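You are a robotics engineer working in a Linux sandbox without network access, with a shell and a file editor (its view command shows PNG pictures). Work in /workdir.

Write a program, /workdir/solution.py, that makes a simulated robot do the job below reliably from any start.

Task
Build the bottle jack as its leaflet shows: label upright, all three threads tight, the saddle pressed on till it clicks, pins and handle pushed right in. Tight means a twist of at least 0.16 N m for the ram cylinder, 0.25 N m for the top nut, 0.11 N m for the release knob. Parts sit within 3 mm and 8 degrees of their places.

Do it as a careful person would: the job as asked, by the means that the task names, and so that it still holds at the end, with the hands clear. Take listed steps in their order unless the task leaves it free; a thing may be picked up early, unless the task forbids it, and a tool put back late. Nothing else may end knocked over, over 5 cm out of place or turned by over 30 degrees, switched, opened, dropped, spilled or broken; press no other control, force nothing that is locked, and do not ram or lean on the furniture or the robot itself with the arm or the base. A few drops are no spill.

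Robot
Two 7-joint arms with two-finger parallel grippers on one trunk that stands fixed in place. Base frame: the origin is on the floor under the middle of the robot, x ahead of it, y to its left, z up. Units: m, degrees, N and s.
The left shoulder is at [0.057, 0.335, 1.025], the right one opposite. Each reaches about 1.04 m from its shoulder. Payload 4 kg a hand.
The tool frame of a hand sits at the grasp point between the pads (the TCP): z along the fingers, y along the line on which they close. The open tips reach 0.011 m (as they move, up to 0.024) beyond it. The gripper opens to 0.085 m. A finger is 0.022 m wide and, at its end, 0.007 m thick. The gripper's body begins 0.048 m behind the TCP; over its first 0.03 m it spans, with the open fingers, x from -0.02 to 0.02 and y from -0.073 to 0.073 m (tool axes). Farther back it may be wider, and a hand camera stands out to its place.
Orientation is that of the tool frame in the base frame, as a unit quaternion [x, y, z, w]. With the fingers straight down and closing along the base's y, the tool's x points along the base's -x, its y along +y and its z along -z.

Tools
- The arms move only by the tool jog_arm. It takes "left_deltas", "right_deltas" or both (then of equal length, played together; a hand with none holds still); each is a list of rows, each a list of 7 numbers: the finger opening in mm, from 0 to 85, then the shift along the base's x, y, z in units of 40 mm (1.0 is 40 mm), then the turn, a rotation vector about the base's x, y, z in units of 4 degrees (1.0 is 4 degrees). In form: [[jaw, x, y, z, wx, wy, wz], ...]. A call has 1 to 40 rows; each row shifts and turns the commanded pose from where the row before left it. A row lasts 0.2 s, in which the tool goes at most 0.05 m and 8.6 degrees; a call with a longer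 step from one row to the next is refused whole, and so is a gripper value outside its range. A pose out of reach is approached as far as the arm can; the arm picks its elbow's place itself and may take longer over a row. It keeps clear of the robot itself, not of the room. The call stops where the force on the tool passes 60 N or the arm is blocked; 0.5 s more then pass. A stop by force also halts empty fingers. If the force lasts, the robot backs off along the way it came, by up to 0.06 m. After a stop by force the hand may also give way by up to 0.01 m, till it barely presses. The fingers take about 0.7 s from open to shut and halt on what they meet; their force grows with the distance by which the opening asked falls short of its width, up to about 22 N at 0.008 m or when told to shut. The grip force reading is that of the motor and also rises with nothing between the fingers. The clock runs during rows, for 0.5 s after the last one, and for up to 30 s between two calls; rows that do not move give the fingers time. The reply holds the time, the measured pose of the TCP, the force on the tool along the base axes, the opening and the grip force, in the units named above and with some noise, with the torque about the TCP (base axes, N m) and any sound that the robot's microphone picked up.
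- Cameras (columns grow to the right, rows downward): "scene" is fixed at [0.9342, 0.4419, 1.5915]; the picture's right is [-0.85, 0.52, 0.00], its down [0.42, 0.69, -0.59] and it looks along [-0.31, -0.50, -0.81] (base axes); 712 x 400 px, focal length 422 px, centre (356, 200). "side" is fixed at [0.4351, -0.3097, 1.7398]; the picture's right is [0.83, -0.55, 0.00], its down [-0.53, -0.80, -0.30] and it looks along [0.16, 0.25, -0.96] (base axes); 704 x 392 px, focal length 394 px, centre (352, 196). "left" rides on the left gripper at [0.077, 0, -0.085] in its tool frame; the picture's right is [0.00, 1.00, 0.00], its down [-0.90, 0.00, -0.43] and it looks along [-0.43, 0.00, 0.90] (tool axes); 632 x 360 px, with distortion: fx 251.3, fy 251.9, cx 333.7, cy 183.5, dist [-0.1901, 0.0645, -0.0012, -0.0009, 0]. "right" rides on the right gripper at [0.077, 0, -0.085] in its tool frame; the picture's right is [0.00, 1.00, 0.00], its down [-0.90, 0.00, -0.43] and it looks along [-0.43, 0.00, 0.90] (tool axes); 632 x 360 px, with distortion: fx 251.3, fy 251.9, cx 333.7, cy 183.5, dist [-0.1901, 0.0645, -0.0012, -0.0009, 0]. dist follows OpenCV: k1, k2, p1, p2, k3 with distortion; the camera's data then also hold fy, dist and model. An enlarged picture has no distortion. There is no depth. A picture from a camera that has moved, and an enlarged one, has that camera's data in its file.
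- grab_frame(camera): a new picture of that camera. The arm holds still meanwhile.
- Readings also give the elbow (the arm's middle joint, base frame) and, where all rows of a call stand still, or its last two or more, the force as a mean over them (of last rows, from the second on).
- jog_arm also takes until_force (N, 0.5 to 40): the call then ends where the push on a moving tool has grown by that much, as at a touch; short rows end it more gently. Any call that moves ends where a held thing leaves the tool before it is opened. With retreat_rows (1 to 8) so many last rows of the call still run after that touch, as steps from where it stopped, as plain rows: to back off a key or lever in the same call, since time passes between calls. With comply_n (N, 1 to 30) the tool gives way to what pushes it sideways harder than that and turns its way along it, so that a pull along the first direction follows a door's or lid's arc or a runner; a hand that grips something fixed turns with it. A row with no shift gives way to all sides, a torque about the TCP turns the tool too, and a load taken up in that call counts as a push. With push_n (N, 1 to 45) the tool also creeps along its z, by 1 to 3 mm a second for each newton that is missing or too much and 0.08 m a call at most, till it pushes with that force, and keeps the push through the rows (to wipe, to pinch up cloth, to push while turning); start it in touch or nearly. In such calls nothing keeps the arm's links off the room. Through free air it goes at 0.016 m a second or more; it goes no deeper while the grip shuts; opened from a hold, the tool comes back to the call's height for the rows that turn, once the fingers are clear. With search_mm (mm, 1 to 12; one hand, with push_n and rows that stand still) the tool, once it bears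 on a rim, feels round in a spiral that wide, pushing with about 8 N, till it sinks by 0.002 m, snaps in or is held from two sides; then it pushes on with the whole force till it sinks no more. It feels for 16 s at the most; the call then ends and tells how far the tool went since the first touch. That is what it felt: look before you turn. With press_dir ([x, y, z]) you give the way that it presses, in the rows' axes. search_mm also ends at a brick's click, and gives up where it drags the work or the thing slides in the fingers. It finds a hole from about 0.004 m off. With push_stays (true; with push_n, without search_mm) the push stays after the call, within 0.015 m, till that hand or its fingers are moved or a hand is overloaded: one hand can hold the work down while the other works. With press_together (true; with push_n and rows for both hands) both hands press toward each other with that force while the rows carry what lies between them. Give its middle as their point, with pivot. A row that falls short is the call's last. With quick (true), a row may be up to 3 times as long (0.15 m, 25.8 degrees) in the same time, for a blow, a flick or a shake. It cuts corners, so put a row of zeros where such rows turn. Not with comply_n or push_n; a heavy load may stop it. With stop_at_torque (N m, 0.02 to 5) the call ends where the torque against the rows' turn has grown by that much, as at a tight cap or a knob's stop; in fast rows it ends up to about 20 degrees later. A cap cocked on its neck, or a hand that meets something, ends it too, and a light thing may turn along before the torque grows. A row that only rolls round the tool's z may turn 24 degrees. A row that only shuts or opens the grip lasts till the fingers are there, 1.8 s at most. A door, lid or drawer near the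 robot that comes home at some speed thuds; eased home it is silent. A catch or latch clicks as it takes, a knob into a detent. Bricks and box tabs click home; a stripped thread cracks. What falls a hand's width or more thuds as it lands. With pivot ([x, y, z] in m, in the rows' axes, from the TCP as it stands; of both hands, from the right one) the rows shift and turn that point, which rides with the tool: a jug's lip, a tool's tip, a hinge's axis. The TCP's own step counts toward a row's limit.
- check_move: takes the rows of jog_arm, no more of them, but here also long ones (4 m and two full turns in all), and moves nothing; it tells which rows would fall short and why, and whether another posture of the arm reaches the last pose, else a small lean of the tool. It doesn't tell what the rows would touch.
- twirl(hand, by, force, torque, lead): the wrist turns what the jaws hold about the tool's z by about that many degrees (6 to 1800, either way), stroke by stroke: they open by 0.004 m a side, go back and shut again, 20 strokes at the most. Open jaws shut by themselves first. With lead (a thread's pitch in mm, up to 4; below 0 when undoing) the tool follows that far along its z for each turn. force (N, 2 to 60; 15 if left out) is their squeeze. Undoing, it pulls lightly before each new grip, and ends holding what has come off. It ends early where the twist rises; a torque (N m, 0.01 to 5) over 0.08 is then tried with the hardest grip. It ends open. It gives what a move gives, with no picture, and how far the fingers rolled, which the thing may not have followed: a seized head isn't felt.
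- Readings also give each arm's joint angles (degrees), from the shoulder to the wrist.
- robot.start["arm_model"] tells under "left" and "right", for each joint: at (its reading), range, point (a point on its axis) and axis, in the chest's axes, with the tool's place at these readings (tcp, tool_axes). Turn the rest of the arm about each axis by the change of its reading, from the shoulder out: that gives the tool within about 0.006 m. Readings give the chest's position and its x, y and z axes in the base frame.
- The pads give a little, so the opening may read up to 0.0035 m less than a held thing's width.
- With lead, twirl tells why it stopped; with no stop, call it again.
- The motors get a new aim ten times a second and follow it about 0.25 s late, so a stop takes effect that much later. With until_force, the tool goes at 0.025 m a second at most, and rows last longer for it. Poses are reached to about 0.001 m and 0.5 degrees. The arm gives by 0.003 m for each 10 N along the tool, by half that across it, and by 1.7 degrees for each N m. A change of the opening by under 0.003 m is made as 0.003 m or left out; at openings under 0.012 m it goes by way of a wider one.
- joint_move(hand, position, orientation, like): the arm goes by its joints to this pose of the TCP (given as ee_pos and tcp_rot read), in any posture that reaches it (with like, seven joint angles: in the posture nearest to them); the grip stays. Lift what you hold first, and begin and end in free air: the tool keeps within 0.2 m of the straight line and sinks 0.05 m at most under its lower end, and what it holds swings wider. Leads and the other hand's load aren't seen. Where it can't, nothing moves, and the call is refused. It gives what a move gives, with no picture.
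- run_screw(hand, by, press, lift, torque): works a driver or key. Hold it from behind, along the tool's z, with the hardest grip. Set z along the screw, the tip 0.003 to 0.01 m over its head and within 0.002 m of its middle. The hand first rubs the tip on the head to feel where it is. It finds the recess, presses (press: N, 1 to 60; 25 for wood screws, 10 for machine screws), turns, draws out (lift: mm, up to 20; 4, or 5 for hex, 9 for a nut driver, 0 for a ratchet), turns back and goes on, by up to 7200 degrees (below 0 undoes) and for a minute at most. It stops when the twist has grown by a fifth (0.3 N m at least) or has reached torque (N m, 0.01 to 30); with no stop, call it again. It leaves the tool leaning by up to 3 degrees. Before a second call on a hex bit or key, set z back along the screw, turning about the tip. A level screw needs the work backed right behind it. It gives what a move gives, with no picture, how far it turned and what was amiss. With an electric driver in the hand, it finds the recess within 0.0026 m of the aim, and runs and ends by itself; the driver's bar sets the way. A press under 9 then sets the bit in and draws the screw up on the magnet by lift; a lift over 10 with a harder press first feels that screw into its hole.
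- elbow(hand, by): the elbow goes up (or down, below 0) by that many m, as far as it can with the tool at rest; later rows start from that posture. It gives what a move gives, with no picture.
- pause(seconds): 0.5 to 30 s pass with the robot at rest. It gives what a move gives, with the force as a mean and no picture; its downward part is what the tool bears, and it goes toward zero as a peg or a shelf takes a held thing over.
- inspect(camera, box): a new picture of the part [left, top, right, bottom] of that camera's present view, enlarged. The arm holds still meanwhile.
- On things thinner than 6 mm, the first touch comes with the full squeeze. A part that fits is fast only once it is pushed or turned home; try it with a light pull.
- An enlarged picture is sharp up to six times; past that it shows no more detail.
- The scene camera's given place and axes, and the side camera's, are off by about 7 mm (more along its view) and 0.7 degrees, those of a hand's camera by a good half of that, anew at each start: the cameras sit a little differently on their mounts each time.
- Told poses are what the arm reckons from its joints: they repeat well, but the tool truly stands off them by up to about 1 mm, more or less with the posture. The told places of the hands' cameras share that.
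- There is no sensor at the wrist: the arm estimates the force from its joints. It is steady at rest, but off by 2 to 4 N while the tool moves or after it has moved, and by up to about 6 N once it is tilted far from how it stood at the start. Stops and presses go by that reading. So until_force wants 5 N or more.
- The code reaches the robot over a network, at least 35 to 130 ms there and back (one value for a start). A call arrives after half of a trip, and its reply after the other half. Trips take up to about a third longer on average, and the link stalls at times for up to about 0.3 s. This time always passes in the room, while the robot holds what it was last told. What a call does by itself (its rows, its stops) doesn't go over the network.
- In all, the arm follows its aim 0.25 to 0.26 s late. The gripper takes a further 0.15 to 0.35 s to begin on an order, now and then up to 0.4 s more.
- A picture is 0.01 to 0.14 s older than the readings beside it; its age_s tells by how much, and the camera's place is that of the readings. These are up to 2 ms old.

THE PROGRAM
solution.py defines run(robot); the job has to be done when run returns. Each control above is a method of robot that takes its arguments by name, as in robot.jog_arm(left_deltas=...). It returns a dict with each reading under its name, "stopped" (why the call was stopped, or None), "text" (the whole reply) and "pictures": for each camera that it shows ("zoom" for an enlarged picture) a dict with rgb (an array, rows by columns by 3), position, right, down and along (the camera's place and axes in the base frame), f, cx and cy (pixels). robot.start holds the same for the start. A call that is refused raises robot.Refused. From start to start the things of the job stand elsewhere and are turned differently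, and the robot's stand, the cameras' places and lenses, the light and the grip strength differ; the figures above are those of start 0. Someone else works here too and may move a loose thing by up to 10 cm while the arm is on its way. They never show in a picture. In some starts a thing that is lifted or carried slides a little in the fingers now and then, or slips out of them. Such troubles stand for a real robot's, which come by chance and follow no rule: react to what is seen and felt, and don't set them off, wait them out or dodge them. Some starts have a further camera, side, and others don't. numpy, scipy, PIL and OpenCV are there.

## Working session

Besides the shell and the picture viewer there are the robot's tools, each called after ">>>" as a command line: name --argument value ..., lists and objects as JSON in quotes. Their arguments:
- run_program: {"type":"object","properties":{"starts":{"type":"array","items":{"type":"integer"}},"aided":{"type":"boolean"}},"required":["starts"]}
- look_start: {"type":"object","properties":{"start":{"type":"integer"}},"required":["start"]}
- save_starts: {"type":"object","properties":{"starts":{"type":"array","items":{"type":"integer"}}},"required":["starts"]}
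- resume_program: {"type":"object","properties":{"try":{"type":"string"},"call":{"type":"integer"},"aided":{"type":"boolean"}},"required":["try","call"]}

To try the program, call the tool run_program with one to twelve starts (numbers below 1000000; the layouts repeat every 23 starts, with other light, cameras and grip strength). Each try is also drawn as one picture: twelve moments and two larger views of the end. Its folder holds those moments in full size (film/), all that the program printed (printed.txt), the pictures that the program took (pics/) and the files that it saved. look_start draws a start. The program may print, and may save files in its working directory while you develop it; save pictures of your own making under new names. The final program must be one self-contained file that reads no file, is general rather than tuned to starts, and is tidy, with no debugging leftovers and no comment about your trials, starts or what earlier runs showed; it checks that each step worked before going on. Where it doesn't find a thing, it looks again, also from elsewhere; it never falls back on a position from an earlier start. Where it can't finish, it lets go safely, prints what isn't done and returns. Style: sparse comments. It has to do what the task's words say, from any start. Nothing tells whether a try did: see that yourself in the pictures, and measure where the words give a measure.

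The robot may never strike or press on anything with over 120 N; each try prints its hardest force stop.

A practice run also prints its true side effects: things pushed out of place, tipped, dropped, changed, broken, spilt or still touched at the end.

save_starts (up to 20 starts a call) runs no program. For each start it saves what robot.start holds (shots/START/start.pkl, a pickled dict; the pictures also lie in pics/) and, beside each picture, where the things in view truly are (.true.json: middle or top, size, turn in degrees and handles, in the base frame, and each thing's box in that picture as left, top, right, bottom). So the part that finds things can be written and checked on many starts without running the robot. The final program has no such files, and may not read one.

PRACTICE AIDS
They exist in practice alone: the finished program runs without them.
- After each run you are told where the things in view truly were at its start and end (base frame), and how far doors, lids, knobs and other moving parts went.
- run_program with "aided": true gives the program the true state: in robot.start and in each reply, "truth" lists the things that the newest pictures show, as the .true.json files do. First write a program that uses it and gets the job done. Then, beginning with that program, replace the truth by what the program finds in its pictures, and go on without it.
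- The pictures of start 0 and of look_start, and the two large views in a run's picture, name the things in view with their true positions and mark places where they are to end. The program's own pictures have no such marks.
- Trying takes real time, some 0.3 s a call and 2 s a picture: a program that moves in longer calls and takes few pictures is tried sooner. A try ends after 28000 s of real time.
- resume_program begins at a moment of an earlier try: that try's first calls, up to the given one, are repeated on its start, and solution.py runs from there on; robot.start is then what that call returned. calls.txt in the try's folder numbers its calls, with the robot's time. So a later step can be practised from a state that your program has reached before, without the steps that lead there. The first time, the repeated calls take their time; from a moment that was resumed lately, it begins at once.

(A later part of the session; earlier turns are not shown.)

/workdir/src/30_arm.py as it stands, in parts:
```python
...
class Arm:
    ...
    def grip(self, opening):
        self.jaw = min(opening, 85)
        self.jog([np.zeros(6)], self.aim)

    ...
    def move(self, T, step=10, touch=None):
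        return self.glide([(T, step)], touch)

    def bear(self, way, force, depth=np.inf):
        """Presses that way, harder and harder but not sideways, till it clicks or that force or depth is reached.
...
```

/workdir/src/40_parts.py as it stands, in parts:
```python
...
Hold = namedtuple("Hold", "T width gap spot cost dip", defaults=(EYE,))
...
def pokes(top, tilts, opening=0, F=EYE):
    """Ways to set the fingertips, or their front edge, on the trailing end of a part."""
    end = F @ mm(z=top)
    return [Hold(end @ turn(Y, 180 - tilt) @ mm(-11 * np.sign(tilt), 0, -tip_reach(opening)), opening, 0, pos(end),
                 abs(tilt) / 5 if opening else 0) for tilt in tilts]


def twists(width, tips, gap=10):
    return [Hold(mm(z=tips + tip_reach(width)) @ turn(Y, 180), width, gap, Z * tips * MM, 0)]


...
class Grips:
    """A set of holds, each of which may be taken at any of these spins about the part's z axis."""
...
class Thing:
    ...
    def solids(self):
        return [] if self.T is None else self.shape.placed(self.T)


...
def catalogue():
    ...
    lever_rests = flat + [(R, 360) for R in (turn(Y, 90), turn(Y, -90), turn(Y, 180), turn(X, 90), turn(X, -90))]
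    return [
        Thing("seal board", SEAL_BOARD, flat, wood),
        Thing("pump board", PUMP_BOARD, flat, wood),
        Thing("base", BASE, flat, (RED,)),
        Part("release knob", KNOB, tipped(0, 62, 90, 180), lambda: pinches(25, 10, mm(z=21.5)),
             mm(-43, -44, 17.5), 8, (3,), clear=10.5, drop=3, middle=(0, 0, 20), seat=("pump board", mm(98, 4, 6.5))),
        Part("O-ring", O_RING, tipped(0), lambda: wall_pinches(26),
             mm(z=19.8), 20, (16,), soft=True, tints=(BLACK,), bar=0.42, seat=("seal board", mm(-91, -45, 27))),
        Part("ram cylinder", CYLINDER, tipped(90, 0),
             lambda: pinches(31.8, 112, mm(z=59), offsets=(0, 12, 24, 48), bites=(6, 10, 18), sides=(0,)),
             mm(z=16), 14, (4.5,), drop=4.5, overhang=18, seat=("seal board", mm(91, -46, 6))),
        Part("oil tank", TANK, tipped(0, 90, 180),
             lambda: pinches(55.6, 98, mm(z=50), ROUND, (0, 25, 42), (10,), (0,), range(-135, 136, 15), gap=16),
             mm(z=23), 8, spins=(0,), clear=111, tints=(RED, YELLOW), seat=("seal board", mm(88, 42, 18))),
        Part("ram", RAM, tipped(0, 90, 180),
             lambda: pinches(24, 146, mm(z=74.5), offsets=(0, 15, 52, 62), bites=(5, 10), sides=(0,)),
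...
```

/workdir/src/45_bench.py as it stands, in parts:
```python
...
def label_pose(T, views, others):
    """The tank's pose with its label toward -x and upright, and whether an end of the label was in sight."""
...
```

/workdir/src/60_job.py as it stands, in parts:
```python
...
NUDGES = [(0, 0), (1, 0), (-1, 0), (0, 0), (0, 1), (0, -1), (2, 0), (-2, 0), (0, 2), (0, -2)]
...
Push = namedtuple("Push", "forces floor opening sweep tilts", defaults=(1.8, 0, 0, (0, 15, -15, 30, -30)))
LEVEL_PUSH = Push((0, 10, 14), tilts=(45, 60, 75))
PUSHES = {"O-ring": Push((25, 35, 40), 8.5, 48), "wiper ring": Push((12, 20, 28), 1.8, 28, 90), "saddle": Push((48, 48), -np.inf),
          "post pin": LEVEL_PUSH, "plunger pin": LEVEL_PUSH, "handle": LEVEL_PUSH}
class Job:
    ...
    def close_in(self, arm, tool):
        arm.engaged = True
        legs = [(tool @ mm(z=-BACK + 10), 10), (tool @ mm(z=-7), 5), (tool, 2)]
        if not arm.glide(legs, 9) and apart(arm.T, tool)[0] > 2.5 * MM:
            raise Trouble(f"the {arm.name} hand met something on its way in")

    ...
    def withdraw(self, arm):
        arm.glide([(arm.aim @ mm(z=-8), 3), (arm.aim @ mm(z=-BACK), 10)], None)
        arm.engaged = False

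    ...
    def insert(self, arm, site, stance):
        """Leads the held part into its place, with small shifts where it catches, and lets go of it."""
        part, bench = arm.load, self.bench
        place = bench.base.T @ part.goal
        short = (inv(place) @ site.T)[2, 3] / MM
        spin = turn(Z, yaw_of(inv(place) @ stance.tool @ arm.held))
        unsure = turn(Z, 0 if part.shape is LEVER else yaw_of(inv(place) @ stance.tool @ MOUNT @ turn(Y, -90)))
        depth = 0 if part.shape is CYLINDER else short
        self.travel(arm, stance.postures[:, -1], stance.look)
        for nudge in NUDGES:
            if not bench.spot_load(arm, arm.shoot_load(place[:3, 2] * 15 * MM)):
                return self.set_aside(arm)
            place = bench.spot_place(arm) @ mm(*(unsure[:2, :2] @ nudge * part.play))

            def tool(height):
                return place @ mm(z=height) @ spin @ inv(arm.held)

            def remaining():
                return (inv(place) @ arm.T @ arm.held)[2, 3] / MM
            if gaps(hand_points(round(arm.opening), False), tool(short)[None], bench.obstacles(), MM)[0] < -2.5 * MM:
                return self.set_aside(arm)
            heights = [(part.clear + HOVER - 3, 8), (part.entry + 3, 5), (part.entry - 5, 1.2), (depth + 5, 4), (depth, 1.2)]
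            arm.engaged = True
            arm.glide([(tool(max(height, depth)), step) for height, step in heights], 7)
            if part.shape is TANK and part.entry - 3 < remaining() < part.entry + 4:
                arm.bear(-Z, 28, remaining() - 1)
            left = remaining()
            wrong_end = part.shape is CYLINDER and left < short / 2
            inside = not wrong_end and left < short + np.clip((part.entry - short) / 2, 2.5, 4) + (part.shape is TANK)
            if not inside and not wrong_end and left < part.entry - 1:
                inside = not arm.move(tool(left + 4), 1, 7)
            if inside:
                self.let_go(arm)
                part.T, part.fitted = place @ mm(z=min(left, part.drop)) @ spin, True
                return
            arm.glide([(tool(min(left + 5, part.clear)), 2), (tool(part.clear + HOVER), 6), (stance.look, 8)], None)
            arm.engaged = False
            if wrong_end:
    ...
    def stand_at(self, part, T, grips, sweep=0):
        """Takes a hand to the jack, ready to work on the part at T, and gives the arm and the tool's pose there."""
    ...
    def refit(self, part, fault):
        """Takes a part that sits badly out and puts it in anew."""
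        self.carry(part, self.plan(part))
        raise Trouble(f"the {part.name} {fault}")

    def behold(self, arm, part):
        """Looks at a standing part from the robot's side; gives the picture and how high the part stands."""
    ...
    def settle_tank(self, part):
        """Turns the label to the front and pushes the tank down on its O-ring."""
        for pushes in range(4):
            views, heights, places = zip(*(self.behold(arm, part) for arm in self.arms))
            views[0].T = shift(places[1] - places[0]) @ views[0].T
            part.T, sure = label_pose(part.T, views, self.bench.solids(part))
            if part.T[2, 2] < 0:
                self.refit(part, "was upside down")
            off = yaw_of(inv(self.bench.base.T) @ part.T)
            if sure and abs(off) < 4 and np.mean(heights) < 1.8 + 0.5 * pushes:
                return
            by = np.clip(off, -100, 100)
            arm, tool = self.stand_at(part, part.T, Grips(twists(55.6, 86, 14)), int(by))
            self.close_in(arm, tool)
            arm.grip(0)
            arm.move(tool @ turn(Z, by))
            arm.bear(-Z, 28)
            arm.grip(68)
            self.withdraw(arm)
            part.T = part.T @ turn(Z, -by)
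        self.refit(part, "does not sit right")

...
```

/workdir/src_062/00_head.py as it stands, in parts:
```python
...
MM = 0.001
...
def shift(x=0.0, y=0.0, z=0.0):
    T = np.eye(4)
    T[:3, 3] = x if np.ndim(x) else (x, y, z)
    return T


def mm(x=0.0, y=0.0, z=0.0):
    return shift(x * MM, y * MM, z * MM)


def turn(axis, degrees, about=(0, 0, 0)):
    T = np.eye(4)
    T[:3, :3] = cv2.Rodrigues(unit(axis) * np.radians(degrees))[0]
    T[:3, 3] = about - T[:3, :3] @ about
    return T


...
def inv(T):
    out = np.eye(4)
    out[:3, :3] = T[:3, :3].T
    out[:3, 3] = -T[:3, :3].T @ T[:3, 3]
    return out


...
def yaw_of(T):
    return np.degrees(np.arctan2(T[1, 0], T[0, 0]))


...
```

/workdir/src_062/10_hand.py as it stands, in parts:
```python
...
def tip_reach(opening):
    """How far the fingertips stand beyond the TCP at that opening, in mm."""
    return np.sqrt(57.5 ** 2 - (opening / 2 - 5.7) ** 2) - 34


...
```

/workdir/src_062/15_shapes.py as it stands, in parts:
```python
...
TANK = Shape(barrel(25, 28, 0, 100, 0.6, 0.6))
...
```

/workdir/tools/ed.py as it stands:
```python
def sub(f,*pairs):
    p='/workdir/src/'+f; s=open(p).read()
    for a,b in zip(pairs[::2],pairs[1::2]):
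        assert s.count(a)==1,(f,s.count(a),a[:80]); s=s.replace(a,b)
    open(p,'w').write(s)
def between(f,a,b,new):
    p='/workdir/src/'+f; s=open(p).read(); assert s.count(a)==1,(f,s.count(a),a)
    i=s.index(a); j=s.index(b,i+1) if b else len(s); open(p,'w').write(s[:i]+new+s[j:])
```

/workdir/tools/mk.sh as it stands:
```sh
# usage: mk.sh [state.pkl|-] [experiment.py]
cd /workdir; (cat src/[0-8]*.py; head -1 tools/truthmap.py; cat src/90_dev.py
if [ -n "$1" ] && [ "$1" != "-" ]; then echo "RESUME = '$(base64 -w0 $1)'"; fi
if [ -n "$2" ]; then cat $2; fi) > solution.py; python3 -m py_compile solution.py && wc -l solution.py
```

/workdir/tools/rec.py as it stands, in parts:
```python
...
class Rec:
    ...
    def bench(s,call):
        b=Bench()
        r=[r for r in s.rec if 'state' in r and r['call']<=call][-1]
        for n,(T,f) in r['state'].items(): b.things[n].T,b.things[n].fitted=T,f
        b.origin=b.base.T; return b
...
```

```bash
cd /workdir && grep -h "height oil tank" runs/062_*/log.txt runs/057_*/log.txt runs/06[01]*/log.txt| cut -c1-100; cat > /tmp/e.py <<'E'
import sys; sys.path.insert(0,'tools')
from ed import *
sub('40_parts.py','mm(z=19.8), 20, (16,)','mm(z=19.8) @ turn(Z, 7.5), 20, (16,)')
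sub('60_job.py','Push((25, 35, 40), 8.5, 48), "wiper ring": Push((12, 20, 28), 1.8, 28, 90),','Push((25, 35, 40), 6.5, 44), "wiper ring": Push((12, 20, 28), 1.8, 28, 90, (0,)),',
'        for nudge in NUDGES:\n','        for tries, nudge in enumerate(NUDGES):\n',
'''            if part.shape is TANK and part.entry - 3 < remaining() < part.entry + 4:
                arm.bear(-Z, 28, remaining() - 1)
''','''            on_ring = part.shape is TANK and 1.5 < remaining() < part.entry + 4
            if on_ring:
                arm.bear(-Z, 15, remaining() - 1)
''','''np.clip((part.entry - short) / 2, 2.5, 4) + (part.shape is TANK)
''','''np.clip((part.entry - short) / 2, 2.5, 4) or on_ring and tries > 1
''')
between('60_job.py','        for pushes in range(4):','        self.refit(part, "does not sit right")','''        for tries, force in enumerate((28, 28, 35, 42, 45)):
            views, heights, places = zip(*(self.behold(arm, part) for arm in self.arms))
            views[0].T = shift(places[1] - places[0]) @ views[0].T
            part.T, sure = label_pose(part.T, views, self.bench.solids(part))
            if part.T[2, 2] < 0:
                self.refit(part, "was upside down")
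            off, high = yaw_of(inv(self.bench.base.T) @ part.T), np.mean(heights) > 1.2 + 0.3 * tries
            if sure and abs(off) < 4 and not high:
                return
            by, firm = np.clip(off, -100, 100), high and abs(off) < 30
            arm, tool = self.stand_at(part, part.T, Grips(twists(55.6, 58 if firm else 86, 14)), int(by))
            self.close_in(arm, tool)
            arm.grip(0)
            arm.move(tool @ turn(Z, by))
            if firm:
                arm.bear(-Z, force)
            arm.grip(68)
            self.withdraw(arm)
            part.T = part.T @ turn(Z, -by)
''')
E
python3 /tmp/e.py; export OMP_NUM_THREADS=1 OPENBLAS_NUM_THREADS=1; cat tools/fake.py | head -90; cat tools/fk.sh
```

```text
 480   988  height oil tank 0.3 s0.65/0.65x3 e[0.5 0.  0.2] y-91 t0
 488   999  height oil tank 0.3 s0.71/0.71x3 e[ 0.  -0.4  0.1] y-91 t0
 473   918  height oil tank 3.8 s0.53/0.53x3 e[-2.7  1.2  2.7] y-55 t1
 481   929  height oil tank 2.5 s0.62/0.62x3 e[1.1 0.4 1.6] y-55 t1
 501   963  height oil tank 1.2 s0.53/0.53x3 e[-1.9  0.6  1. ] y-88 t1
 509   975  height oil tank 0.9 s0.59/0.59x3 e[1.5 1.  1. ] y-88 t1
 327   758  height oil tank -1.5 s0.7/0.7x2 e[-1.3  0.9 -1.4] y-85 t0
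 734  1488  height oil tank None s0.34/0.35x2 e[-0.   0.4 -3. ] y-91 t1
 771  1527  height oil tank 2.0 s0.62/0.63x2 e[-0.5  0.2 -1.1] y-91 t1
 270   628  height oil tank 0.2 s0.6/0.6x2 e[-0.2  0.3  0.4] y-85 t0
 285   680  height oil tank -1.0 s0.52/0.53x2 e[ 1.2 -0.4 -0.7] y-93 t0
 387   869  height oil tank -1.6 s0.63/0.64x2 e[ 0.6  0.8 -1.6] y-94 t0
 345   790  height oil tank -0.5 s0.65/0.65x2 e[ 0.2  1.  -0.3] y-82 t0
 358   815  height oil tank None s0.24/0.24x3 e[  0.2  -0.1 -49. ] y-89 t0
import os,sys,json,time,traceback; sys.path.insert(0,'tools')
from dev import *
exec(open('tools/truthmap.py').read())
class Fake:
    class Refused(Exception): pass
    def __init__(s,k):
        s.start=pickle.load(open(f'shots/{k}/start.pkl','rb')); s.r=dict(s.start); s.r['text']=''; s.time=0; s.calls=0
    def set(s,a,T,q,text=''):
        n=a.name; s.r.update({f'{n}_ee_pos':pos(T),f'{n}_tcp_rot':Rotation.from_matrix(T[:3,:3]).as_quat(),f'{n}_joint angles':q,'text':text,'stopped':None}); s.calls+=1; return s.r
    def arm(s,n): return s.job.arms[n=='right']
    def jog_arm(s,left_deltas=None,right_deltas=None,until_force=None,**k):
        a=s.arm('left' if left_deltas else 'right'); T=a.aim.copy(); q=a.q; rows=left_deltas or right_deltas; assert len(rows)<=40
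        for r in rows:
            assert norm(r[1:4])*.04<=.05 and norm(r[4:])*4<=8.6
            p=pos(T)+np.array(r[1:4])*.04; T=from_twist(np.r_[0,0,0,np.radians(np.array(r[4:])*4)])@T; T[:3,3]=p
            for _ in range(4):
                (t,),(P,),(A,)=a.linkage.forward(q); J=np.r_[np.cross(A,pos(t)-P).T,0.15*A.T]
                q=q+np.degrees(J.T@np.linalg.solve(J@J.T+1e-4*np.eye(6),np.r_[pos(T)-pos(t),0.15*rotvec(T[:3,:3]@t[:3,:3].T)]))
            if a.linkage.reach(T)>0.733: print('   !reach',round(a.linkage.reach(T),3))
        if (np.abs(q)>np.abs(a.linkage.range).max(1)).any(): print('   !limit',q.round())
        s.time+=0.5+0.2*len(rows); jaw=rows[-1][0]
        s.r[f'{a.name}_opening']=(jaw if jaw else s.width)*MM
        return s.set(a,T,q,'heard: snap')
    def joint_move(s,hand,position,orientation,like):
        a=s.arm(hand); T=shift(position); T[:3,:3]=Rotation.from_quat(orientation).as_matrix(); s.time+=1+np.abs(like-a.q).max()/20
        return s.set(a,T,np.array(like))
    def twirl(s,hand,**k):
        a=s.arm(hand); return s.set(a,a.T,a.q,'fingers rolled: 500 torque asked for')
def go(k):
    R=Fake(k); job=R.job=Job(R); b=job.bench; R.width=0
    tr=list({(t['name'],tuple(t['centre'])):t for f in glob.glob(f'shots/{k}/pics/*.true.json') for t in json.load(open(f))['things']}.values())
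    TP=true_poses(tr,b.things)
    if 'base' not in TP: TP['base']=shift(*{0:(0.689,-0.04),1:(0.589,-0.09),2:(0.589,0.01),3:(0.589,0.01)}.get(k,(0.639,-0.04)),0.74)@mm(10,34)
    def survey(self,arms,due):
        if self.origin is None:
            for n,T in TP.items(): self.things[n].T=T
            self.origin=self.base.T; c=self.things['ram cylinder']; c.lay=c.T is not None and abs(c.T[2,2])<.5
    def height(self,part,arms,around):
        P=self.base.T@part.goal; part.T=frame(pos(P),part.T[:3,1],P[:3,2]); return 0.
    Bench.survey=survey; Job.prepare=lambda s:[a.move(mm(z=1120-a.T[2,3]/MM)@a.aim,30) for a in s.arms]; Bench.spot=lambda *a:None; Bench.spot_base=lambda *a:None; Bench.spot_load=lambda *a:True
    Bench.spot_place=lambda self,arm:self.base.T@arm.load.goal; Bench.height=height
    Arm.calibrate=lambda s:True; Arm.shoot=lambda *a:None; Arm.shoot_load=lambda a,way:(a.move(shift(way)@a.aim,8),a.move(shift(-way)@a.aim,8)); Job.settle_tank=lambda s,p:[s.travel(a,a.linkage.easiest(T),T) for a in s.arms for h in [unit(X-0.6*a.side*Y)] for T in [upright(p.centre+0.16*(Z-h),h)@turn(Y,-25)]]
    out=[]; plan,approach=Job.plan,Job.approach
    def tl(T): return round(angle(T[:3,2],-Z))
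    def p(self,part):
        t=time.time(); m=plan(self,part)
        out.append(f"{part.name.split()[-1][:4]}{'' if m.end.target is not None else '>'} {m.pick.arm.name[0]}{tl(m.pick.tool)}/{tl(m.place.tool)} {m.total:.1f}"+(f"[{time.time()-t:.0f}s]" if time.time()-t>2 else '')); return m
    def ap(self,st): R.width=st.hold.width; approach(self,st)
    class J(Job): plan=p; approach=ap
    job.__class__=J
    ins=Job.insert
    def insert(self,arm,site,stance):
        part=arm.load
        if part.shape is CYLINDER and not (os.environ.get('FLIP') and part.either_end and b.things['ram cylinder'].lay):
            g=arm.glide
            def glide(legs,touch=10):
                if len(legs)==5: legs=[(mm(z=4.5)@T,s) for T,s in legs]
                return g(legs,touch)
            arm.glide=glide; ins(self,arm,site,stance); del arm.glide
        else: ins(self,arm,site,stance)
    J.insert=insert
    t=time.time(); job.run(); print(k,f'cpu {time.time()-t:.0f}s robot {R.time:.0f}s calls {R.calls} drag',((pos(b.base.T)-pos(b.origin))*1000).round()[:2],'|'.join(out),flush=True)
if __name__=='__main__':
    for k in map(int,sys.argv[1:]): go(k)
export OMP_NUM_THREADS=1 OPENBLAS_NUM_THREADS=1
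(timeout 560 python3 tools/fake.py $1 > /tmp/f1 2>&1 &  timeout 560 python3 tools/fake.py $2 >/tmp/f2 2>&1; wait); cat /tmp/f1 /tmp/f2 | grep -v "^Not done\|^   *[~^]" | uniq -c | cut -c6-${3:-330}
```

```bash
cd /workdir && cat > /tmp/e.py <<'E'
import sys; sys.path.insert(0,'tools')
from ed import *
between('40_parts.py','def pokes','def twists','''def pokes(top, tilts, opening):
    """Ways to set the fingertips on the trailing end of a part: flat if they are open, else with their front edge."""
    return [Hold(mm(z=top) @ turn(Y, 180 - tilt) @ mm(0 if opening else -11 * np.sign(tilt), 0, -tip_reach(opening)),
                 opening, 0, Z * top * MM, 0) for tilt in tilts]


''')
between('60_job.py','Push = namedtuple','\n\nclass Job','''Push = namedtuple("Push", "forces floor opening tilts sweep", defaults=(1.8, 0, (0, 15, -15, 30), 0))
LEVEL_PUSH = Push((0, 10, 14), tilts=(45, 60, 75))
PUSHES = {"O-ring": Push((25, 35, 40), 6.5, 44, (0, 3, -3)), "wiper ring": Push((12, 20, 28), 1.8, 28, (0, 3, -3), 90),
          "saddle": Push((48, 48), -np.inf), "post pin": LEVEL_PUSH, "plunger pin": LEVEL_PUSH, "handle": LEVEL_PUSH}
''')
E
python3 /tmp/e.py; sed -i "s/s.r=dict(s.start); s.r\['text'\]=''/s.r=dict(s.start); s.r['text']=''/" tools/fake.py; sh tools/fk.sh "0 7 9" "10 12 5" 420
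```

```text
 1 0 cpu 12s robot 900s calls 412 drag [-24. -28.] knob r30/30 2.5|O-ri l42/42 3.1|cyli l45/45 2.1|tank l15/15 1.0|ram l30/30 1.2|nut l15/15 1.5|ring l42/42 2.7|sadd r15/15 2.7|plun r0/0 0.5|leve r15/15 1.3|pin r15/33 4.0[2s]|pin r0/30 3.8[2s]|hand r0/0 2.2
 1 7 cpu 11s robot 817s calls 385 drag [  0. -36.] knob r15/15 1.7|O-ri l42/42 3.1|cyli r45/45 2.1|tank r45/45 2.7|ram l30/30 1.2|nut r15/15 1.5|ring l42/42 2.7|sadd r15/15 3.1|plun r0/0 0.5|leve r0/0 0.6|pin r15/33 3.7[2s]|pin r15/33 3.8[2s]|hand r0/0 2.3
 1 9 cpu 11s robot 875s calls 401 drag [-32. -12.] knob r0/0 1.2|O-ri l42/42 3.1|cyli l45/45 1.9|tank r30/30 1.4|ram l15/15 1.1|nut l15/15 1.3|ring l42/42 2.7|sadd r15/15 1.5|plun r0/0 0.5|leve r0/0 0.6|pin r15/33 3.8[2s]|pin r0/30 3.8[2s]|hand r0/0 2.4
 1 10 cpu 11s robot 897s calls 414 drag [-32. -12.] knob r30/30 1.7|O-ri l42/42 3.1|cyli l45/45 2.0|tank l15/15 1.4|ram l15/15 1.1|nut l15/15 1.3|ring l42/42 2.7|sadd r30/30 1.9|plun r0/0 0.5|leve r0/0 0.6|pin r15/33 3.7[2s]|pin r0/30 3.8[2s]|hand r0/0 2.5
 1 12 cpu 12s robot 914s calls 414 drag [-28. -20.] knob r0/0 1.2|O-ri l42/42 3.1|cyli l15/15 0.4|tank l15/15 4.0|ram l15/15 1.3|nut r30/30 3.1|ring l42/42 2.7|sadd r30/30 1.7|plun r0/0 0.6|leve r0/0 0.6|pin r15/33 3.6[2s]|pin r15/33 3.8[2s]|hand r0/0 2.3
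 1 5 cpu 12s robot 848s calls 397 drag [-12.  -4.] knob r0/0 1.0|O-ri l42/42 3.1|cyli l30/60 2.7|tank l15/15 3.4|ram r15/15 1.5|nut r15/15 1.4|ring l42/42 2.7|sadd r15/15 1.4|plun r0/0 0.5|leve r0/0 0.6|pin r15/33 3.9|pin r0/30 3.8[2s]|hand r0/0 2.2
```

```bash
cd /workdir && sh tools/mk.sh && cp -r src src_065
```

```text
2146 solution.py
```

>>> run_program --starts '[2,3,5,6,7,9,12,21,22,13]' --aided true

```text
start 2: the program ran to its end; ended at 1681 s after 825 calls; force stops 0; side effects: none; picture: runs/065_start2/film.png
truly, at the start (base frame, m): tank o-ring middle [0.417, 0.22, 0.769], turned -90.0 degrees; oil tank middle [0.597, 0.308, 0.808], turned -90.0 degrees; jack ram middle [0.516, 0.317, 0.82], turned -90.0 degrees; wiper ring middle [0.429, 0.315, 0.769], turned -90.0 degrees; pump plunger middle [0.538, -0.188, 0.786], turned -80.0 degrees; pump lever middle [0.377, -0.037, 0.753], turned 77.0 degrees; clevis pin middle [0.419, -0.213, 0.775], turned -80.0 degrees; clevis pin middle [0.429, -0.27, 0.775], turned -80.0 degrees; jack handle middle [0.523, -0.323, 0.778], turned 10.0 degrees; ram cylinder middle [0.465, 0.106, 0.756], turned 10.0 degrees; top nut middle [0.457, -0.068, 0.753], turned 98.0 degrees; jack saddle middle [0.699, -0.195, 0.75], turned -156.0 degrees; release knob middle [0.714, -0.123, 0.753], turned -145.0 degrees; jack parts board middle [0.509, 0.265, 0.755], turned -90.0 degrees; jack parts board middle [0.512, -0.26, 0.759], turned -80.0 degrees; o-ring carton middle [0.459, 0.476, 0.75], turned -4.0 degrees
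truly, at the end (base frame, m): tank o-ring middle [0.6, 0.045, 0.761], turned 142.0 degrees; oil tank middle [0.599, 0.044, 0.813], turned -92.0 degrees; jack ram middle [0.6, 0.045, 0.83], turned -45.0 degrees; wiper ring middle [0.6, 0.044, 0.887], turned 75.0 degrees; pump plunger middle [0.598, -0.039, 0.796], turned -90.0 degrees; pump lever middle [0.599, -0.044, 0.826], turned -90.0 degrees; clevis pin middle [0.599, -0.01, 0.826], turned -90.0 degrees; clevis pin middle [0.599, -0.04, 0.824], turned -90.0 degrees; jack handle middle [0.599, -0.149, 0.819], turned -90.0 degrees; ram cylinder middle [0.599, 0.044, 0.815], turned 77.0 degrees; top nut middle [0.599, 0.044, 0.876], turned -52.0 degrees; jack saddle middle [0.6, 0.045, 0.905], turned -174.0 degrees; release knob middle [0.556, 0.001, 0.771], turned 112.0 degrees; o-ring carton middle [0.459, 0.476, 0.75], turned -4.0 degrees; seal kit box left front ear middle [0.437, 0.637, 0.741], turned to -0.0 degrees (shut 90.0, open 0.0); jack parts board middle [0.512, -0.26, 0.759], turned -80.0 degrees
truly, parts that move: seal kit box left front ear turns from 90 (shut) to 0 (open) degrees: -0 at the start, -0 to -0 on the way, -0 at the end
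610 lever: the lever is not where it was seen
done 13 calls 824 clock 1681 real 1758

start 3: the program ran to its end; ended at 1860 s after 999 calls; force stops 0; side effects: none; picture: runs/065_start3/film.png
truly, at the start (base frame, m): tank o-ring middle [0.512, 0.177, 0.769], turned -86.0 degrees; oil tank middle [0.625, 0.386, 0.79], turned -123.0 degrees; jack ram middle [0.605, 0.281, 0.82], turned -86.0 degrees; wiper ring middle [0.518, 0.273, 0.769], turned -86.0 degrees; pump plunger middle [0.615, -0.169, 0.786], turned -104.0 degrees; pump lever middle [0.705, 0.038, 0.753], turned -56.0 degrees; clevis pin middle [0.496, -0.143, 0.775], turned -104.0 degrees; clevis pin middle [0.482, -0.2, 0.775], turned -104.0 degrees; jack handle middle [0.547, -0.286, 0.778], turned -14.0 degrees; ram cylinder middle [0.437, 0.054, 0.756], turned -136.0 degrees; top nut middle [0.604, 0.188, 0.771], turned -86.0 degrees; jack saddle middle [0.71, -0.056, 0.75], turned 171.0 degrees; release knob middle [0.426, -0.056, 0.753], turned 135.0 degrees; jack parts board middle [0.563, -0.224, 0.759], turned -104.0 degrees; jack parts board middle [0.601, 0.228, 0.755], turned -86.0 degrees; paste tin middle [0.559, 0.476, 0.749], turned -90.0 degrees
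truly, at the end (base frame, m): tank o-ring middle [0.6, 0.043, 0.761], turned 149.0 degrees; oil tank middle [0.6, 0.043, 0.813], turned -95.0 degrees; jack ram middle [0.6, 0.042, 0.83], turned -19.0 degrees; wiper ring middle [0.6, 0.042, 0.887], turned 156.0 degrees; pump plunger middle [0.595, -0.042, 0.796], turned -93.0 degrees; pump lever middle [0.594, -0.046, 0.826], turned -94.0 degrees; clevis pin middle [0.596, -0.012, 0.826], turned -93.0 degrees; clevis pin middle [0.595, -0.042, 0.824], turned -94.0 degrees; jack handle middle [0.586, -0.151, 0.819], turned -94.0 degrees; ram cylinder middle [0.6, 0.042, 0.815], turned 45.0 degrees; top nut middle [0.6, 0.042, 0.876], turned 132.0 degrees; jack saddle middle [0.6, 0.042, 0.905], turned 47.0 degrees; release knob middle [0.554, 0.001, 0.771], turned -57.0 degrees; o-ring carton middle [0.459, 0.476, 0.75], turned -4.0 degrees; seal kit box left front ear middle [0.437, 0.637, 0.741], turned to -0.0 degrees (shut 90.0, open 0.0)
truly, parts that move: seal kit box left front ear turns from 90 (shut) to 0 (open) degrees: -0 at the start, -0 to -0 on the way, -0 at the end; seal kit box inner wall turns from 90 (shut) to 0 (open) degrees: -0 at the start, -0 to -0 on the way, -0 at the end
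835 handle: the handle is not on the jack
983 Stopped because the handle is nowhere to be seen. Not done: handle
done 12 calls 997 clock 1860 real 2001

start 5: the program ran to its end; ended at 1694 s after 834 calls; force stops 0; side effects: none; picture: runs/065_start5/film.png
truly, at the start (base frame, m): tank o-ring middle [0.546, 0.048, 0.769], turned -80.0 degrees; oil tank middle [0.708, 0.285, 0.79], turned 152.0 degrees; jack ram middle [0.628, 0.161, 0.82], turned -80.0 degrees; wiper ring middle [0.542, 0.144, 0.769], turned -80.0 degrees; pump plunger middle [0.677, -0.296, 0.786], turned -83.0 degrees; pump lever middle [0.619, -0.338, 0.771], turned -83.0 degrees; clevis pin middle [0.557, -0.316, 0.775], turned -83.0 degrees; clevis pin middle [0.564, -0.373, 0.775], turned -83.0 degrees; jack handle middle [0.655, -0.431, 0.778], turned 7.0 degrees; ram cylinder middle [0.565, 0.265, 0.756], turned 164.0 degrees; top nut middle [0.636, 0.069, 0.771], turned -80.0 degrees; jack saddle middle [0.79, -0.141, 0.75], turned 49.0 degrees; release knob middle [0.539, -0.143, 0.753], turned -26.0 degrees; jack parts board middle [0.629, 0.108, 0.755], turned -80.0 degrees; jack parts board middle [0.647, -0.367, 0.759], turned -83.0 degrees; jack base middle [0.689, -0.09, 0.788], turned -90.0 degrees
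truly, at the end (base frame, m): tank o-ring middle [0.686, -0.063, 0.761], turned 174.0 degrees; oil tank middle [0.686, -0.062, 0.813], turned -88.0 degrees; jack ram middle [0.686, -0.063, 0.83], turned -85.0 degrees; wiper ring middle [0.683, -0.056, 0.9], turned -156.0 degrees; pump plunger middle [0.677, -0.296, 0.786], turned -83.0 degrees; pump lever middle [0.619, -0.338, 0.771], turned -83.0 degrees; clevis pin middle [0.557, -0.316, 0.775], turned -83.0 degrees; clevis pin middle [0.564, -0.373, 0.775], turned -83.0 degrees; jack handle middle [0.655, -0.431, 0.778], turned 7.0 degrees; ram cylinder middle [0.686, -0.063, 0.815], turned 140.0 degrees; top nut middle [0.686, -0.063, 0.876], turned -167.0 degrees; jack saddle middle [0.79, -0.141, 0.75], turned 49.0 degrees; release knob middle [0.645, -0.109, 0.771], turned 119.0 degrees; jack base middle [0.678, -0.097, 0.788], turned -87.0 degrees; jack parts board middle [0.63, 0.108, 0.755], turned -80.0 degrees; bottle jack leaflet middle [0.943, -0.015, 0.873], turned -92.0 degrees
truly, parts that move: seal kit box left front ear turns from 90 (shut) to 0 (open) degrees: -0 at the start, -0 to -0 on the way, -0 at the end; seal kit box inner wall turns from 90 (shut) to 0 (open) degrees: -0 at the start, -0 to -0 on the way, -0 at the end; seal kit box left side turns from 90 (shut) to 0 (open) degrees: 0 at the start, 0 to 0 on the way, 0 at the end
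528 wiper ring: the wiper ring is not on the jack
592 wiper ring: the wiper ring is not on the jack
656 wiper ring: the wiper ring is not on the jack
705 wiper ring: the wiper ring is not on the jack
769 wiper ring: the wiper ring is not on the jack
833 wiper ring: the wiper ring is not on the jack
done 6 calls 833 clock 1694 real 1685

start 6: the program ran to its end; ended at 1858 s after 966 calls; force stops 0; side effects: bj lever is still touched; picture: runs/065_start6/film.png
truly, at the start (base frame, m): tank o-ring middle [0.541, 0.2, 0.769], turned -100.0 degrees; oil tank middle [0.854, 0.278, 0.79], turned -95.0 degrees; jack ram middle [0.657, 0.277, 0.82], turned -100.0 degrees; wiper ring middle [0.57, 0.291, 0.769], turned -100.0 degrees; pump plunger middle [0.702, -0.12, 0.786], turned -91.0 degrees; pump lever middle [0.639, -0.154, 0.771], turned -91.0 degrees; clevis pin middle [0.58, -0.123, 0.775], turned -91.0 degrees; clevis pin middle [0.579, -0.181, 0.775], turned -91.0 degrees; jack handle middle [0.662, -0.25, 0.778], turned -1.0 degrees; ram cylinder middle [0.577, 0.006, 0.756], turned 58.0 degrees; top nut middle [0.478, -0.049, 0.753], turned -98.0 degrees; jack saddle middle [0.808, -0.019, 0.75], turned -83.0 degrees; release knob middle [0.761, -0.183, 0.76], turned -91.0 degrees; jack parts board middle [0.64, 0.227, 0.755], turned -100.0 degrees; jack base middle [0.689, 0.01, 0.788], turned -90.0 degrees; jack parts board middle [0.663, -0.186, 0.759], turned -91.0 degrees
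truly, at the end (base frame, m): tank o-ring middle [0.691, 0.065, 0.761], turned 162.0 degrees; oil tank middle [0.69, 0.065, 0.813], turned -84.0 degrees; jack ram middle [0.691, 0.065, 0.83], turned -22.0 degrees; wiper ring middle [0.691, 0.065, 0.887], turned 175.0 degrees; pump plunger middle [0.697, -0.019, 0.796], turned -86.0 degrees; pump lever middle [0.523, 0.005, 0.817], turned -16.0 degrees; clevis pin middle [0.58, -0.123, 0.775], turned -91.0 degrees; clevis pin middle [0.579, -0.181, 0.775], turned -91.0 degrees; jack handle middle [0.662, -0.25, 0.778], turned -1.0 degrees; ram cylinder middle [0.691, 0.065, 0.815], turned 113.0 degrees; top nut middle [0.691, 0.065, 0.876], turned -108.0 degrees; jack saddle middle [0.691, 0.065, 0.905], turned -107.0 degrees; release knob middle [0.651, 0.018, 0.771], turned -112.0 degrees; jack base middle [0.683, 0.03, 0.788], turned -85.0 degrees; jack parts board middle [0.663, -0.186, 0.759], turned -91.0 degrees; jack parts board middle [0.64, 0.228, 0.755], turned -101.0 degrees
truly, parts that move: seal kit box left front ear turns from 90 (shut) to 0 (open) degrees: -0 at the start, -0 to -0 on the way, -0 at the end; seal kit box inner wall turns from 90 (shut) to 0 (open) degrees: -0 at the start, -0 to -0 on the way, -0 at the end
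669 lever: the lever does not go in
735 lever: there is no clear way for the right arm
795 lever: there is no clear way for the right arm
846 lever: there is no clear way for the right arm
907 lever: there is no clear way for the right arm
966 lever: there is no clear way for the right arm
done 9 calls 966 clock 1858 real 1952

start 7: the program ran to its end; ended at 1430 s after 655 calls; force stops 0; side effects: none; picture: runs/065_start7/film.png
truly, at the start (base frame, m): tank o-ring middle [0.592, 0.184, 0.769], turned -118.0 degrees; oil tank middle [0.791, 0.175, 0.808], turned -118.0 degrees; jack ram middle [0.726, 0.222, 0.82], turned -118.0 degrees; wiper ring middle [0.647, 0.262, 0.769], turned -118.0 degrees; pump plunger middle [0.717, -0.27, 0.786], turned -81.0 degrees; pump lever middle [0.662, -0.314, 0.771], turned -81.0 degrees; clevis pin middle [0.598, -0.293, 0.775], turned -81.0 degrees; clevis pin middle [0.607, -0.351, 0.775], turned -81.0 degrees; jack handle middle [0.701, -0.405, 0.778], turned 9.0 degrees; ram cylinder middle [0.581, -0.12, 0.756], turned -129.0 degrees; top nut middle [0.581, -0.042, 0.753], turned -103.0 degrees; jack saddle middle [0.777, -0.261, 0.758], turned -81.0 degrees; release knob middle [0.787, -0.322, 0.76], turned -81.0 degrees; jack base middle [0.689, -0.09, 0.788], turned -90.0 degrees; jack parts board middle [0.69, -0.341, 0.759], turned -81.0 degrees; jack parts board middle [0.694, 0.18, 0.755], turned -118.0 degrees
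truly, at the end (base frame, m): tank o-ring middle [0.697, -0.086, 0.761], turned 145.0 degrees; oil tank middle [0.697, -0.087, 0.813], turned -89.0 degrees; jack ram middle [0.697, -0.086, 0.83], turned 168.0 degrees; wiper ring middle [0.697, -0.087, 0.887], turned 119.0 degrees; pump plunger middle [0.7, -0.171, 0.796], turned -87.0 degrees; pump lever middle [0.701, -0.175, 0.826], turned -87.0 degrees; clevis pin middle [0.699, -0.141, 0.826], turned -87.0 degrees; clevis pin middle [0.701, -0.171, 0.824], turned -86.0 degrees; jack handle middle [0.707, -0.28, 0.819], turned -87.0 degrees; ram cylinder middle [0.697, -0.087, 0.815], turned -178.0 degrees; top nut middle [0.697, -0.087, 0.876], turned -169.0 degrees; jack saddle middle [0.697, -0.086, 0.905], turned -73.0 degrees; release knob middle [0.655, -0.132, 0.771], turned -82.0 degrees
truly, parts that move: seal kit box left front ear turns from 90 (shut) to 0 (open) degrees: -0 at the start, -0 to -0 on the way, -0 at the end; seal kit box left side turns from 90 (shut) to 0 (open) degrees: 0 at the start, 0 to 0 on the way, 0 at the end; seal kit box front wall turns from 90 (shut) to 0 (open) degrees: -0 at the start, -0 to -0 on the way, -0 at the end; seal kit box inner wall turns from 90 (shut) to 0 (open) degrees: -0 at the start, -0 to -0 on the way, -0 at the end
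done 13 calls 653 clock 1430 real 1483

start 9: the program ran to its end; ended at 1951 s after 1027 calls; force stops 0; side effects: none; picture: runs/065_start9/film.png
truly, at the start (base frame, m): tank o-ring middle [0.568, 0.179, 0.769], turned -83.0 degrees; oil tank middle [0.8, -0.076, 0.79], turned -170.0 degrees; jack ram middle [0.655, 0.288, 0.82], turned -83.0 degrees; wiper ring middle [0.568, 0.275, 0.769], turned -83.0 degrees; pump plunger middle [0.692, -0.244, 0.786], turned -83.0 degrees; pump lever middle [0.51, -0.097, 0.753], turned -106.0 degrees; clevis pin middle [0.572, -0.263, 0.775], turned -83.0 degrees; clevis pin middle [0.578, -0.32, 0.775], turned -83.0 degrees; jack handle middle [0.67, -0.379, 0.778], turned 7.0 degrees; ram cylinder middle [0.532, 0.083, 0.756], turned 18.0 degrees; top nut middle [0.659, 0.196, 0.771], turned -83.0 degrees; jack saddle middle [0.78, -0.148, 0.75], turned 180.0 degrees; release knob middle [0.581, -0.045, 0.753], turned -81.0 degrees; jack parts board middle [0.654, 0.236, 0.755], turned -83.0 degrees; o-ring carton middle [0.559, 0.426, 0.75], turned -4.0 degrees; jack base middle [0.689, -0.04, 0.788], turned -90.0 degrees
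truly, at the end (base frame, m): tank o-ring middle [0.664, -0.021, 0.761], turned 60.0 degrees; oil tank middle [0.665, -0.021, 0.813], turned -81.0 degrees; jack ram middle [0.665, -0.021, 0.83], turned -70.0 degrees; wiper ring middle [0.665, -0.021, 0.887], turned 173.0 degrees; pump plunger middle [0.674, -0.105, 0.796], turned -83.0 degrees; pump lever middle [0.675, -0.109, 0.826], turned -84.0 degrees; clevis pin middle [0.671, -0.075, 0.826], turned -84.0 degrees; clevis pin middle [0.675, -0.105, 0.824], turned -84.0 degrees; jack handle middle [0.686, -0.214, 0.819], turned -84.0 degrees; ram cylinder middle [0.665, -0.021, 0.815], turned 144.0 degrees; top nut middle [0.665, -0.021, 0.876], turned 137.0 degrees; jack saddle middle [0.665, -0.021, 0.905], turned -103.0 degrees; release knob middle [0.627, -0.07, 0.771], turned 137.0 degrees
truly, parts that move: seal kit box left front ear turns from 90 (shut) to 0 (open) degrees: -0 at the start, -0 to -0 on the way, -0 at the end; seal kit box inner wall turns from 90 (shut) to 0 (open) degrees: -0 at the start, -0 to -0 on the way, -0 at the end; seal kit box wall top turns from 90 (shut) to 0 (open) degrees: -0 at the start, -0 to -0 on the way, -0 at the end; seal kit box front wall turns from 90 (shut) to 0 (open) degrees: -0 at the start, -0 to -0 on the way, -0 at the end
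189 O-ring: the O-ring is no longer in the fingers
290 ram cylinder: the ram cylinder is no longer in the fingers
932 handle: the handle does not go in
done 13 calls 1022 clock 1951 real 2046

start 12: the program ran to its end; ended at 1549 s after 850 calls; force stops 0; side effects: none; picture: runs/065_start12/film.png
truly, at the start (base frame, m): tank o-ring middle [0.592, 0.126, 0.769], turned -93.0 degrees; oil tank middle [0.739, 0.338, 0.79], turned 142.0 degrees; jack ram middle [0.697, 0.218, 0.82], turned -93.0 degrees; wiper ring middle [0.609, 0.22, 0.769], turned -93.0 degrees; pump plunger middle [0.729, -0.221, 0.786], turned -84.0 degrees; pump lever middle [0.559, -0.043, 0.753], turned 136.0 degrees; clevis pin middle [0.609, -0.237, 0.775], turned -84.0 degrees; clevis pin middle [0.615, -0.295, 0.775], turned -84.0 degrees; jack handle middle [0.705, -0.354, 0.778], turned 6.0 degrees; ram cylinder middle [0.776, 0.114, 0.805], turned -93.0 degrees; top nut middle [0.81, -0.008, 0.753], turned 68.0 degrees; jack saddle middle [0.852, -0.148, 0.75], turned -2.0 degrees; release knob middle [0.581, -0.117, 0.753], turned 13.0 degrees; jack parts board middle [0.698, -0.29, 0.759], turned -84.0 degrees; jack base middle [0.689, -0.04, 0.788], turned -90.0 degrees; o-ring carton middle [0.559, 0.426, 0.75], turned -4.0 degrees
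truly, at the end (base frame, m): tank o-ring middle [0.672, -0.032, 0.761], turned 171.0 degrees; oil tank middle [0.672, -0.033, 0.813], turned -88.0 degrees; jack ram middle [0.673, -0.032, 0.83], turned -44.0 degrees; wiper ring middle [0.672, -0.032, 0.887], turned 168.0 degrees; pump plunger middle [0.674, -0.116, 0.796], turned -89.0 degrees; pump lever middle [0.674, -0.12, 0.826], turned -89.0 degrees; clevis pin middle [0.674, -0.086, 0.824], turned -89.0 degrees; clevis pin middle [0.6, -0.296, 0.773], turned -91.0 degrees; jack handle middle [0.705, -0.354, 0.778], turned 6.0 degrees; ram cylinder middle [0.673, -0.032, 0.815], turned -141.0 degrees; top nut middle [0.673, -0.032, 0.876], turned 16.0 degrees; jack saddle middle [0.673, -0.032, 0.905], turned -15.0 degrees; release knob middle [0.63, -0.077, 0.771], turned 152.0 degrees
truly, parts that move: seal kit box left front ear turns from 90 (shut) to 0 (open) degrees: -0 at the start, -0 to -0 on the way, -0 at the end; seal kit box left side turns from 90 (shut) to 0 (open) degrees: 0 at the start, 0 to 0 on the way, 0 at the end; seal kit box front wall turns from 90 (shut) to 0 (open) degrees: -0 at the start, -0 to -0 on the way, -0 at the end; seal kit box inner wall turns from 90 (shut) to 0 (open) degrees: -0 at the start, -0 to -0 on the way, -0 at the end
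664 plunger pin: the plunger pin is no longer in the fingers
830 Stopped because the plunger pin is nowhere to be seen. Not done: plunger pin, handle
done 11 calls 844 clock 1549 real 1600

start 21: the program ran to its end; ended at 1996 s after 1113 calls; force stops 0; side effects: none; picture: runs/065_start21/film.png
truly, at the start (base frame, m): tank o-ring middle [0.508, 0.092, 0.769], turned -102.0 degrees; oil tank middle [0.531, 0.286, 0.79], turned 112.0 degrees; jack ram middle [0.625, 0.167, 0.82], turned -102.0 degrees; wiper ring middle [0.539, 0.183, 0.769], turned -102.0 degrees; pump plunger middle [0.569, -0.248, 0.786], turned -100.0 degrees; pump lever middle [0.502, -0.271, 0.771], turned -100.0 degrees; clevis pin middle [0.448, -0.231, 0.775], turned -100.0 degrees; clevis pin middle [0.439, -0.289, 0.775], turned -100.0 degrees; jack handle middle [0.509, -0.37, 0.778], turned -10.0 degrees; ram cylinder middle [0.712, -0.09, 0.756], turned 73.0 degrees; top nut middle [0.409, 0.008, 0.753], turned -37.0 degrees; jack saddle middle [0.711, -0.216, 0.75], turned -52.0 degrees; release knob middle [0.733, -0.152, 0.753], turned -114.0 degrees; jack parts board middle [0.607, 0.118, 0.755], turned -102.0 degrees; jack parts board middle [0.52, -0.307, 0.759], turned -100.0 degrees; paste tin middle [0.559, 0.376, 0.749], turned -90.0 degrees
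truly, at the end (base frame, m): tank o-ring middle [0.599, -0.056, 0.761], turned 127.0 degrees; oil tank middle [0.598, -0.056, 0.813], turned -93.0 degrees; jack ram middle [0.599, -0.056, 0.83], turned -137.0 degrees; wiper ring middle [0.599, -0.056, 0.887], turned -154.0 degrees; pump plunger middle [0.599, -0.14, 0.796], turned -90.0 degrees; pump lever middle [0.535, -0.208, 0.766], turned -117.0 degrees; clevis pin middle [0.448, -0.232, 0.775], turned -100.0 degrees; clevis pin middle [0.439, -0.289, 0.775], turned -100.0 degrees; jack handle middle [0.509, -0.37, 0.778], turned -10.0 degrees; ram cylinder middle [0.599, -0.056, 0.815], turned 135.0 degrees; top nut middle [0.599, -0.056, 0.876], turned -173.0 degrees; jack saddle middle [0.599, -0.056, 0.905], turned -96.0 degrees; release knob middle [0.556, -0.1, 0.771], turned -64.0 degrees; bottle jack leaflet middle [0.903, -0.049, 0.873], turned -82.0 degrees; jack base middle [0.589, -0.09, 0.788], turned -90.0 degrees; jack parts board middle [0.607, 0.118, 0.755], turned -102.0 degrees
truly, parts that move: seal kit box left front ear turns from 90 (shut) to 0 (open) degrees: -0 at the start, -0 to -0 on the way, -0 at the end; seal kit box inner wall turns from 90 (shut) to 0 (open) degrees: -0 at the start, -0 to -0 on the way, -0 at the end; seal kit box right front ear turns from 90 (shut) to 0 (open) degrees: -0 at the start, -0 to -0 on the way, -0 at the end
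611 lever: the lever is no longer in the fingers
700 lever: the lever is not where it was seen
734 lever: there is no way to take the lever to its place
872 lever: there is no way to take the lever to its place
1007 lever: there is no way to take the lever to its place
1112 lever: the lever is not where it was seen
done 9 calls 1112 clock 1996 real 2197

start 22: the program ran to its end; ended at 1681 s after 889 calls; force stops 0; side effects: none; picture: runs/065_start22/film.png
truly, at the start (base frame, m): tank o-ring middle [0.569, 0.127, 0.769], turned -74.0 degrees; oil tank middle [0.824, 0.01, 0.79], turned -78.0 degrees; jack ram middle [0.639, 0.247, 0.82], turned -74.0 degrees; wiper ring middle [0.555, 0.221, 0.769], turned -74.0 degrees; pump plunger middle [0.664, -0.225, 0.786], turned -95.0 degrees; pump lever middle [0.599, -0.253, 0.771], turned -95.0 degrees; clevis pin middle [0.542, -0.218, 0.775], turned -95.0 degrees; clevis pin middle [0.538, -0.276, 0.775], turned -95.0 degrees; jack handle middle [0.615, -0.351, 0.778], turned -5.0 degrees; ram cylinder middle [0.747, 0.174, 0.805], turned -74.0 degrees; top nut middle [0.49, -0.1, 0.753], turned -95.0 degrees; jack saddle middle [0.822, -0.075, 0.75], turned 13.0 degrees; release knob middle [0.8, -0.246, 0.753], turned -74.0 degrees; jack parts board middle [0.646, 0.195, 0.755], turned -74.0 degrees; jack parts board middle [0.62, -0.287, 0.759], turned -95.0 degrees; o-ring carton middle [0.559, 0.426, 0.75], turned -4.0 degrees
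truly, at the end (base frame, m): tank o-ring middle [0.666, -0.022, 0.761], turned -150.0 degrees; oil tank middle [0.665, -0.022, 0.813], turned -83.0 degrees; jack ram middle [0.666, -0.021, 0.83], turned 171.0 degrees; wiper ring middle [0.666, -0.021, 0.887], turned 174.0 degrees; pump plunger middle [0.676, -0.105, 0.796], turned -83.0 degrees; pump lever middle [0.677, -0.109, 0.826], turned -83.0 degrees; clevis pin middle [0.672, -0.075, 0.826], turned -83.0 degrees; clevis pin middle [0.677, -0.105, 0.824], turned -83.0 degrees; jack handle middle [0.69, -0.213, 0.819], turned -83.0 degrees; ram cylinder middle [0.666, -0.021, 0.815], turned -22.0 degrees; top nut middle [0.666, -0.021, 0.876], turned 135.0 degrees; jack saddle middle [0.666, -0.021, 0.905], turned 5.0 degrees; release knob middle [0.628, -0.07, 0.771], turned -148.0 degrees
truly, parts that move: seal kit box left front ear turns from 90 (shut) to 0 (open) degrees: -0 at the start, -0 to -0 on the way, -0 at the end; seal kit box left side turns from 90 (shut) to 0 (open) degrees: 0 at the start, 0 to 0 on the way, 0 at the end; seal kit box inner wall turns from 90 (shut) to 0 (open) degrees: -0 at the start, -0 to -0 on the way, -0 at the end; seal kit box wall top turns from 90 (shut) to 0 (open) degrees: -0 at the start, -0 to -0 on the way, -0 at the end; seal kit box front wall turns from 90 (shut) to 0 (open) degrees: -0 at the start, -0 to -0 on the way, -0 at the end
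606 saddle: the saddle does not go in
done 13 calls 887 clock 1681 real 1797

start 13: the program ran to its end; ended at 1513 s after 737 calls; force stops 0; side effects: bj handle is still touched; picture: runs/065_start13/film.png
truly, at the start (base frame, m): tank o-ring middle [0.48, 0.11, 0.769], turned -96.0 degrees; oil tank middle [0.708, -0.022, 0.79], turned -56.0 degrees; jack ram middle [0.59, 0.195, 0.82], turned -96.0 degrees; wiper ring middle [0.503, 0.203, 0.769], turned -96.0 degrees; pump plunger middle [0.595, -0.306, 0.786], turned -101.0 degrees; pump lever middle [0.378, -0.069, 0.753], turned -80.0 degrees; clevis pin middle [0.475, -0.286, 0.775], turned -101.0 degrees; clevis pin middle [0.463, -0.343, 0.775], turned -101.0 degrees; jack handle middle [0.531, -0.426, 0.778], turned -12.0 degrees; ram cylinder middle [0.717, -0.137, 0.756], turned -93.0 degrees; top nut middle [0.572, 0.105, 0.771], turned -96.0 degrees; jack saddle middle [0.653, -0.318, 0.758], turned -101.0 degrees; release knob middle [0.591, -0.21, 0.753], turned 169.0 degrees; jack parts board middle [0.544, -0.363, 0.759], turned -101.0 degrees; jack parts board middle [0.577, 0.144, 0.755], turned -96.0 degrees; jack base middle [0.589, -0.09, 0.788], turned -90.0 degrees
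truly, at the end (base frame, m): tank o-ring middle [0.599, -0.056, 0.761], turned 155.0 degrees; oil tank middle [0.598, -0.057, 0.813], turned -90.0 degrees; jack ram middle [0.599, -0.056, 0.83], turned -33.0 degrees; wiper ring middle [0.599, -0.056, 0.887], turned 89.0 degrees; pump plunger middle [0.599, -0.14, 0.796], turned -89.0 degrees; pump lever middle [0.599, -0.144, 0.826], turned -89.0 degrees; clevis pin middle [0.599, -0.11, 0.824], turned -89.0 degrees; clevis pin middle [0.599, -0.14, 0.824], turned -89.0 degrees; jack handle middle [0.599, -0.298, 0.829], turned -90.0 degrees; ram cylinder middle [0.599, -0.056, 0.815], turned 165.0 degrees; top nut middle [0.599, -0.056, 0.876], turned -102.0 degrees; jack saddle middle [0.599, -0.056, 0.905], turned -134.0 degrees; release knob middle [0.556, -0.1, 0.771], turned -99.0 degrees; jack parts board middle [0.544, -0.363, 0.759], turned -101.0 degrees; jack base middle [0.589, -0.09, 0.788], turned -90.0 degrees; bottle jack leaflet middle [0.887, 0.041, 0.873], turned -84.0 degrees
truly, parts that move: seal kit box left front ear turns from 90 (shut) to 0 (open) degrees: -0 at the start, -0 to -0 on the way, -0 at the end; seal kit box left side turns from 90 (shut) to 0 (open) degrees: 0 at the start, 0 to 0 on the way, 0 at the end; seal kit box inner wall turns from 90 (shut) to 0 (open) degrees: -0 at the start, -0 to -0 on the way, -0 at the end; seal kit box right front ear turns from 90 (shut) to 0 (open) degrees: -0 at the start, -0 to -0 on the way, -0 at the end; seal kit box right side turns from 90 (shut) to 0 (open) degrees: 0 at the start, 0 to 0 on the way, 0 at the end
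737 handle: the handle does not go in
737 handle: there is no room to put the handle down
737 handle: there is no room to put the handle down
737 handle: there is no room to put the handle down
737 handle: there is no room to put the handle down
737 handle: there is no room to put the handle down
done 12 calls 737 clock 1513 real 1624
```

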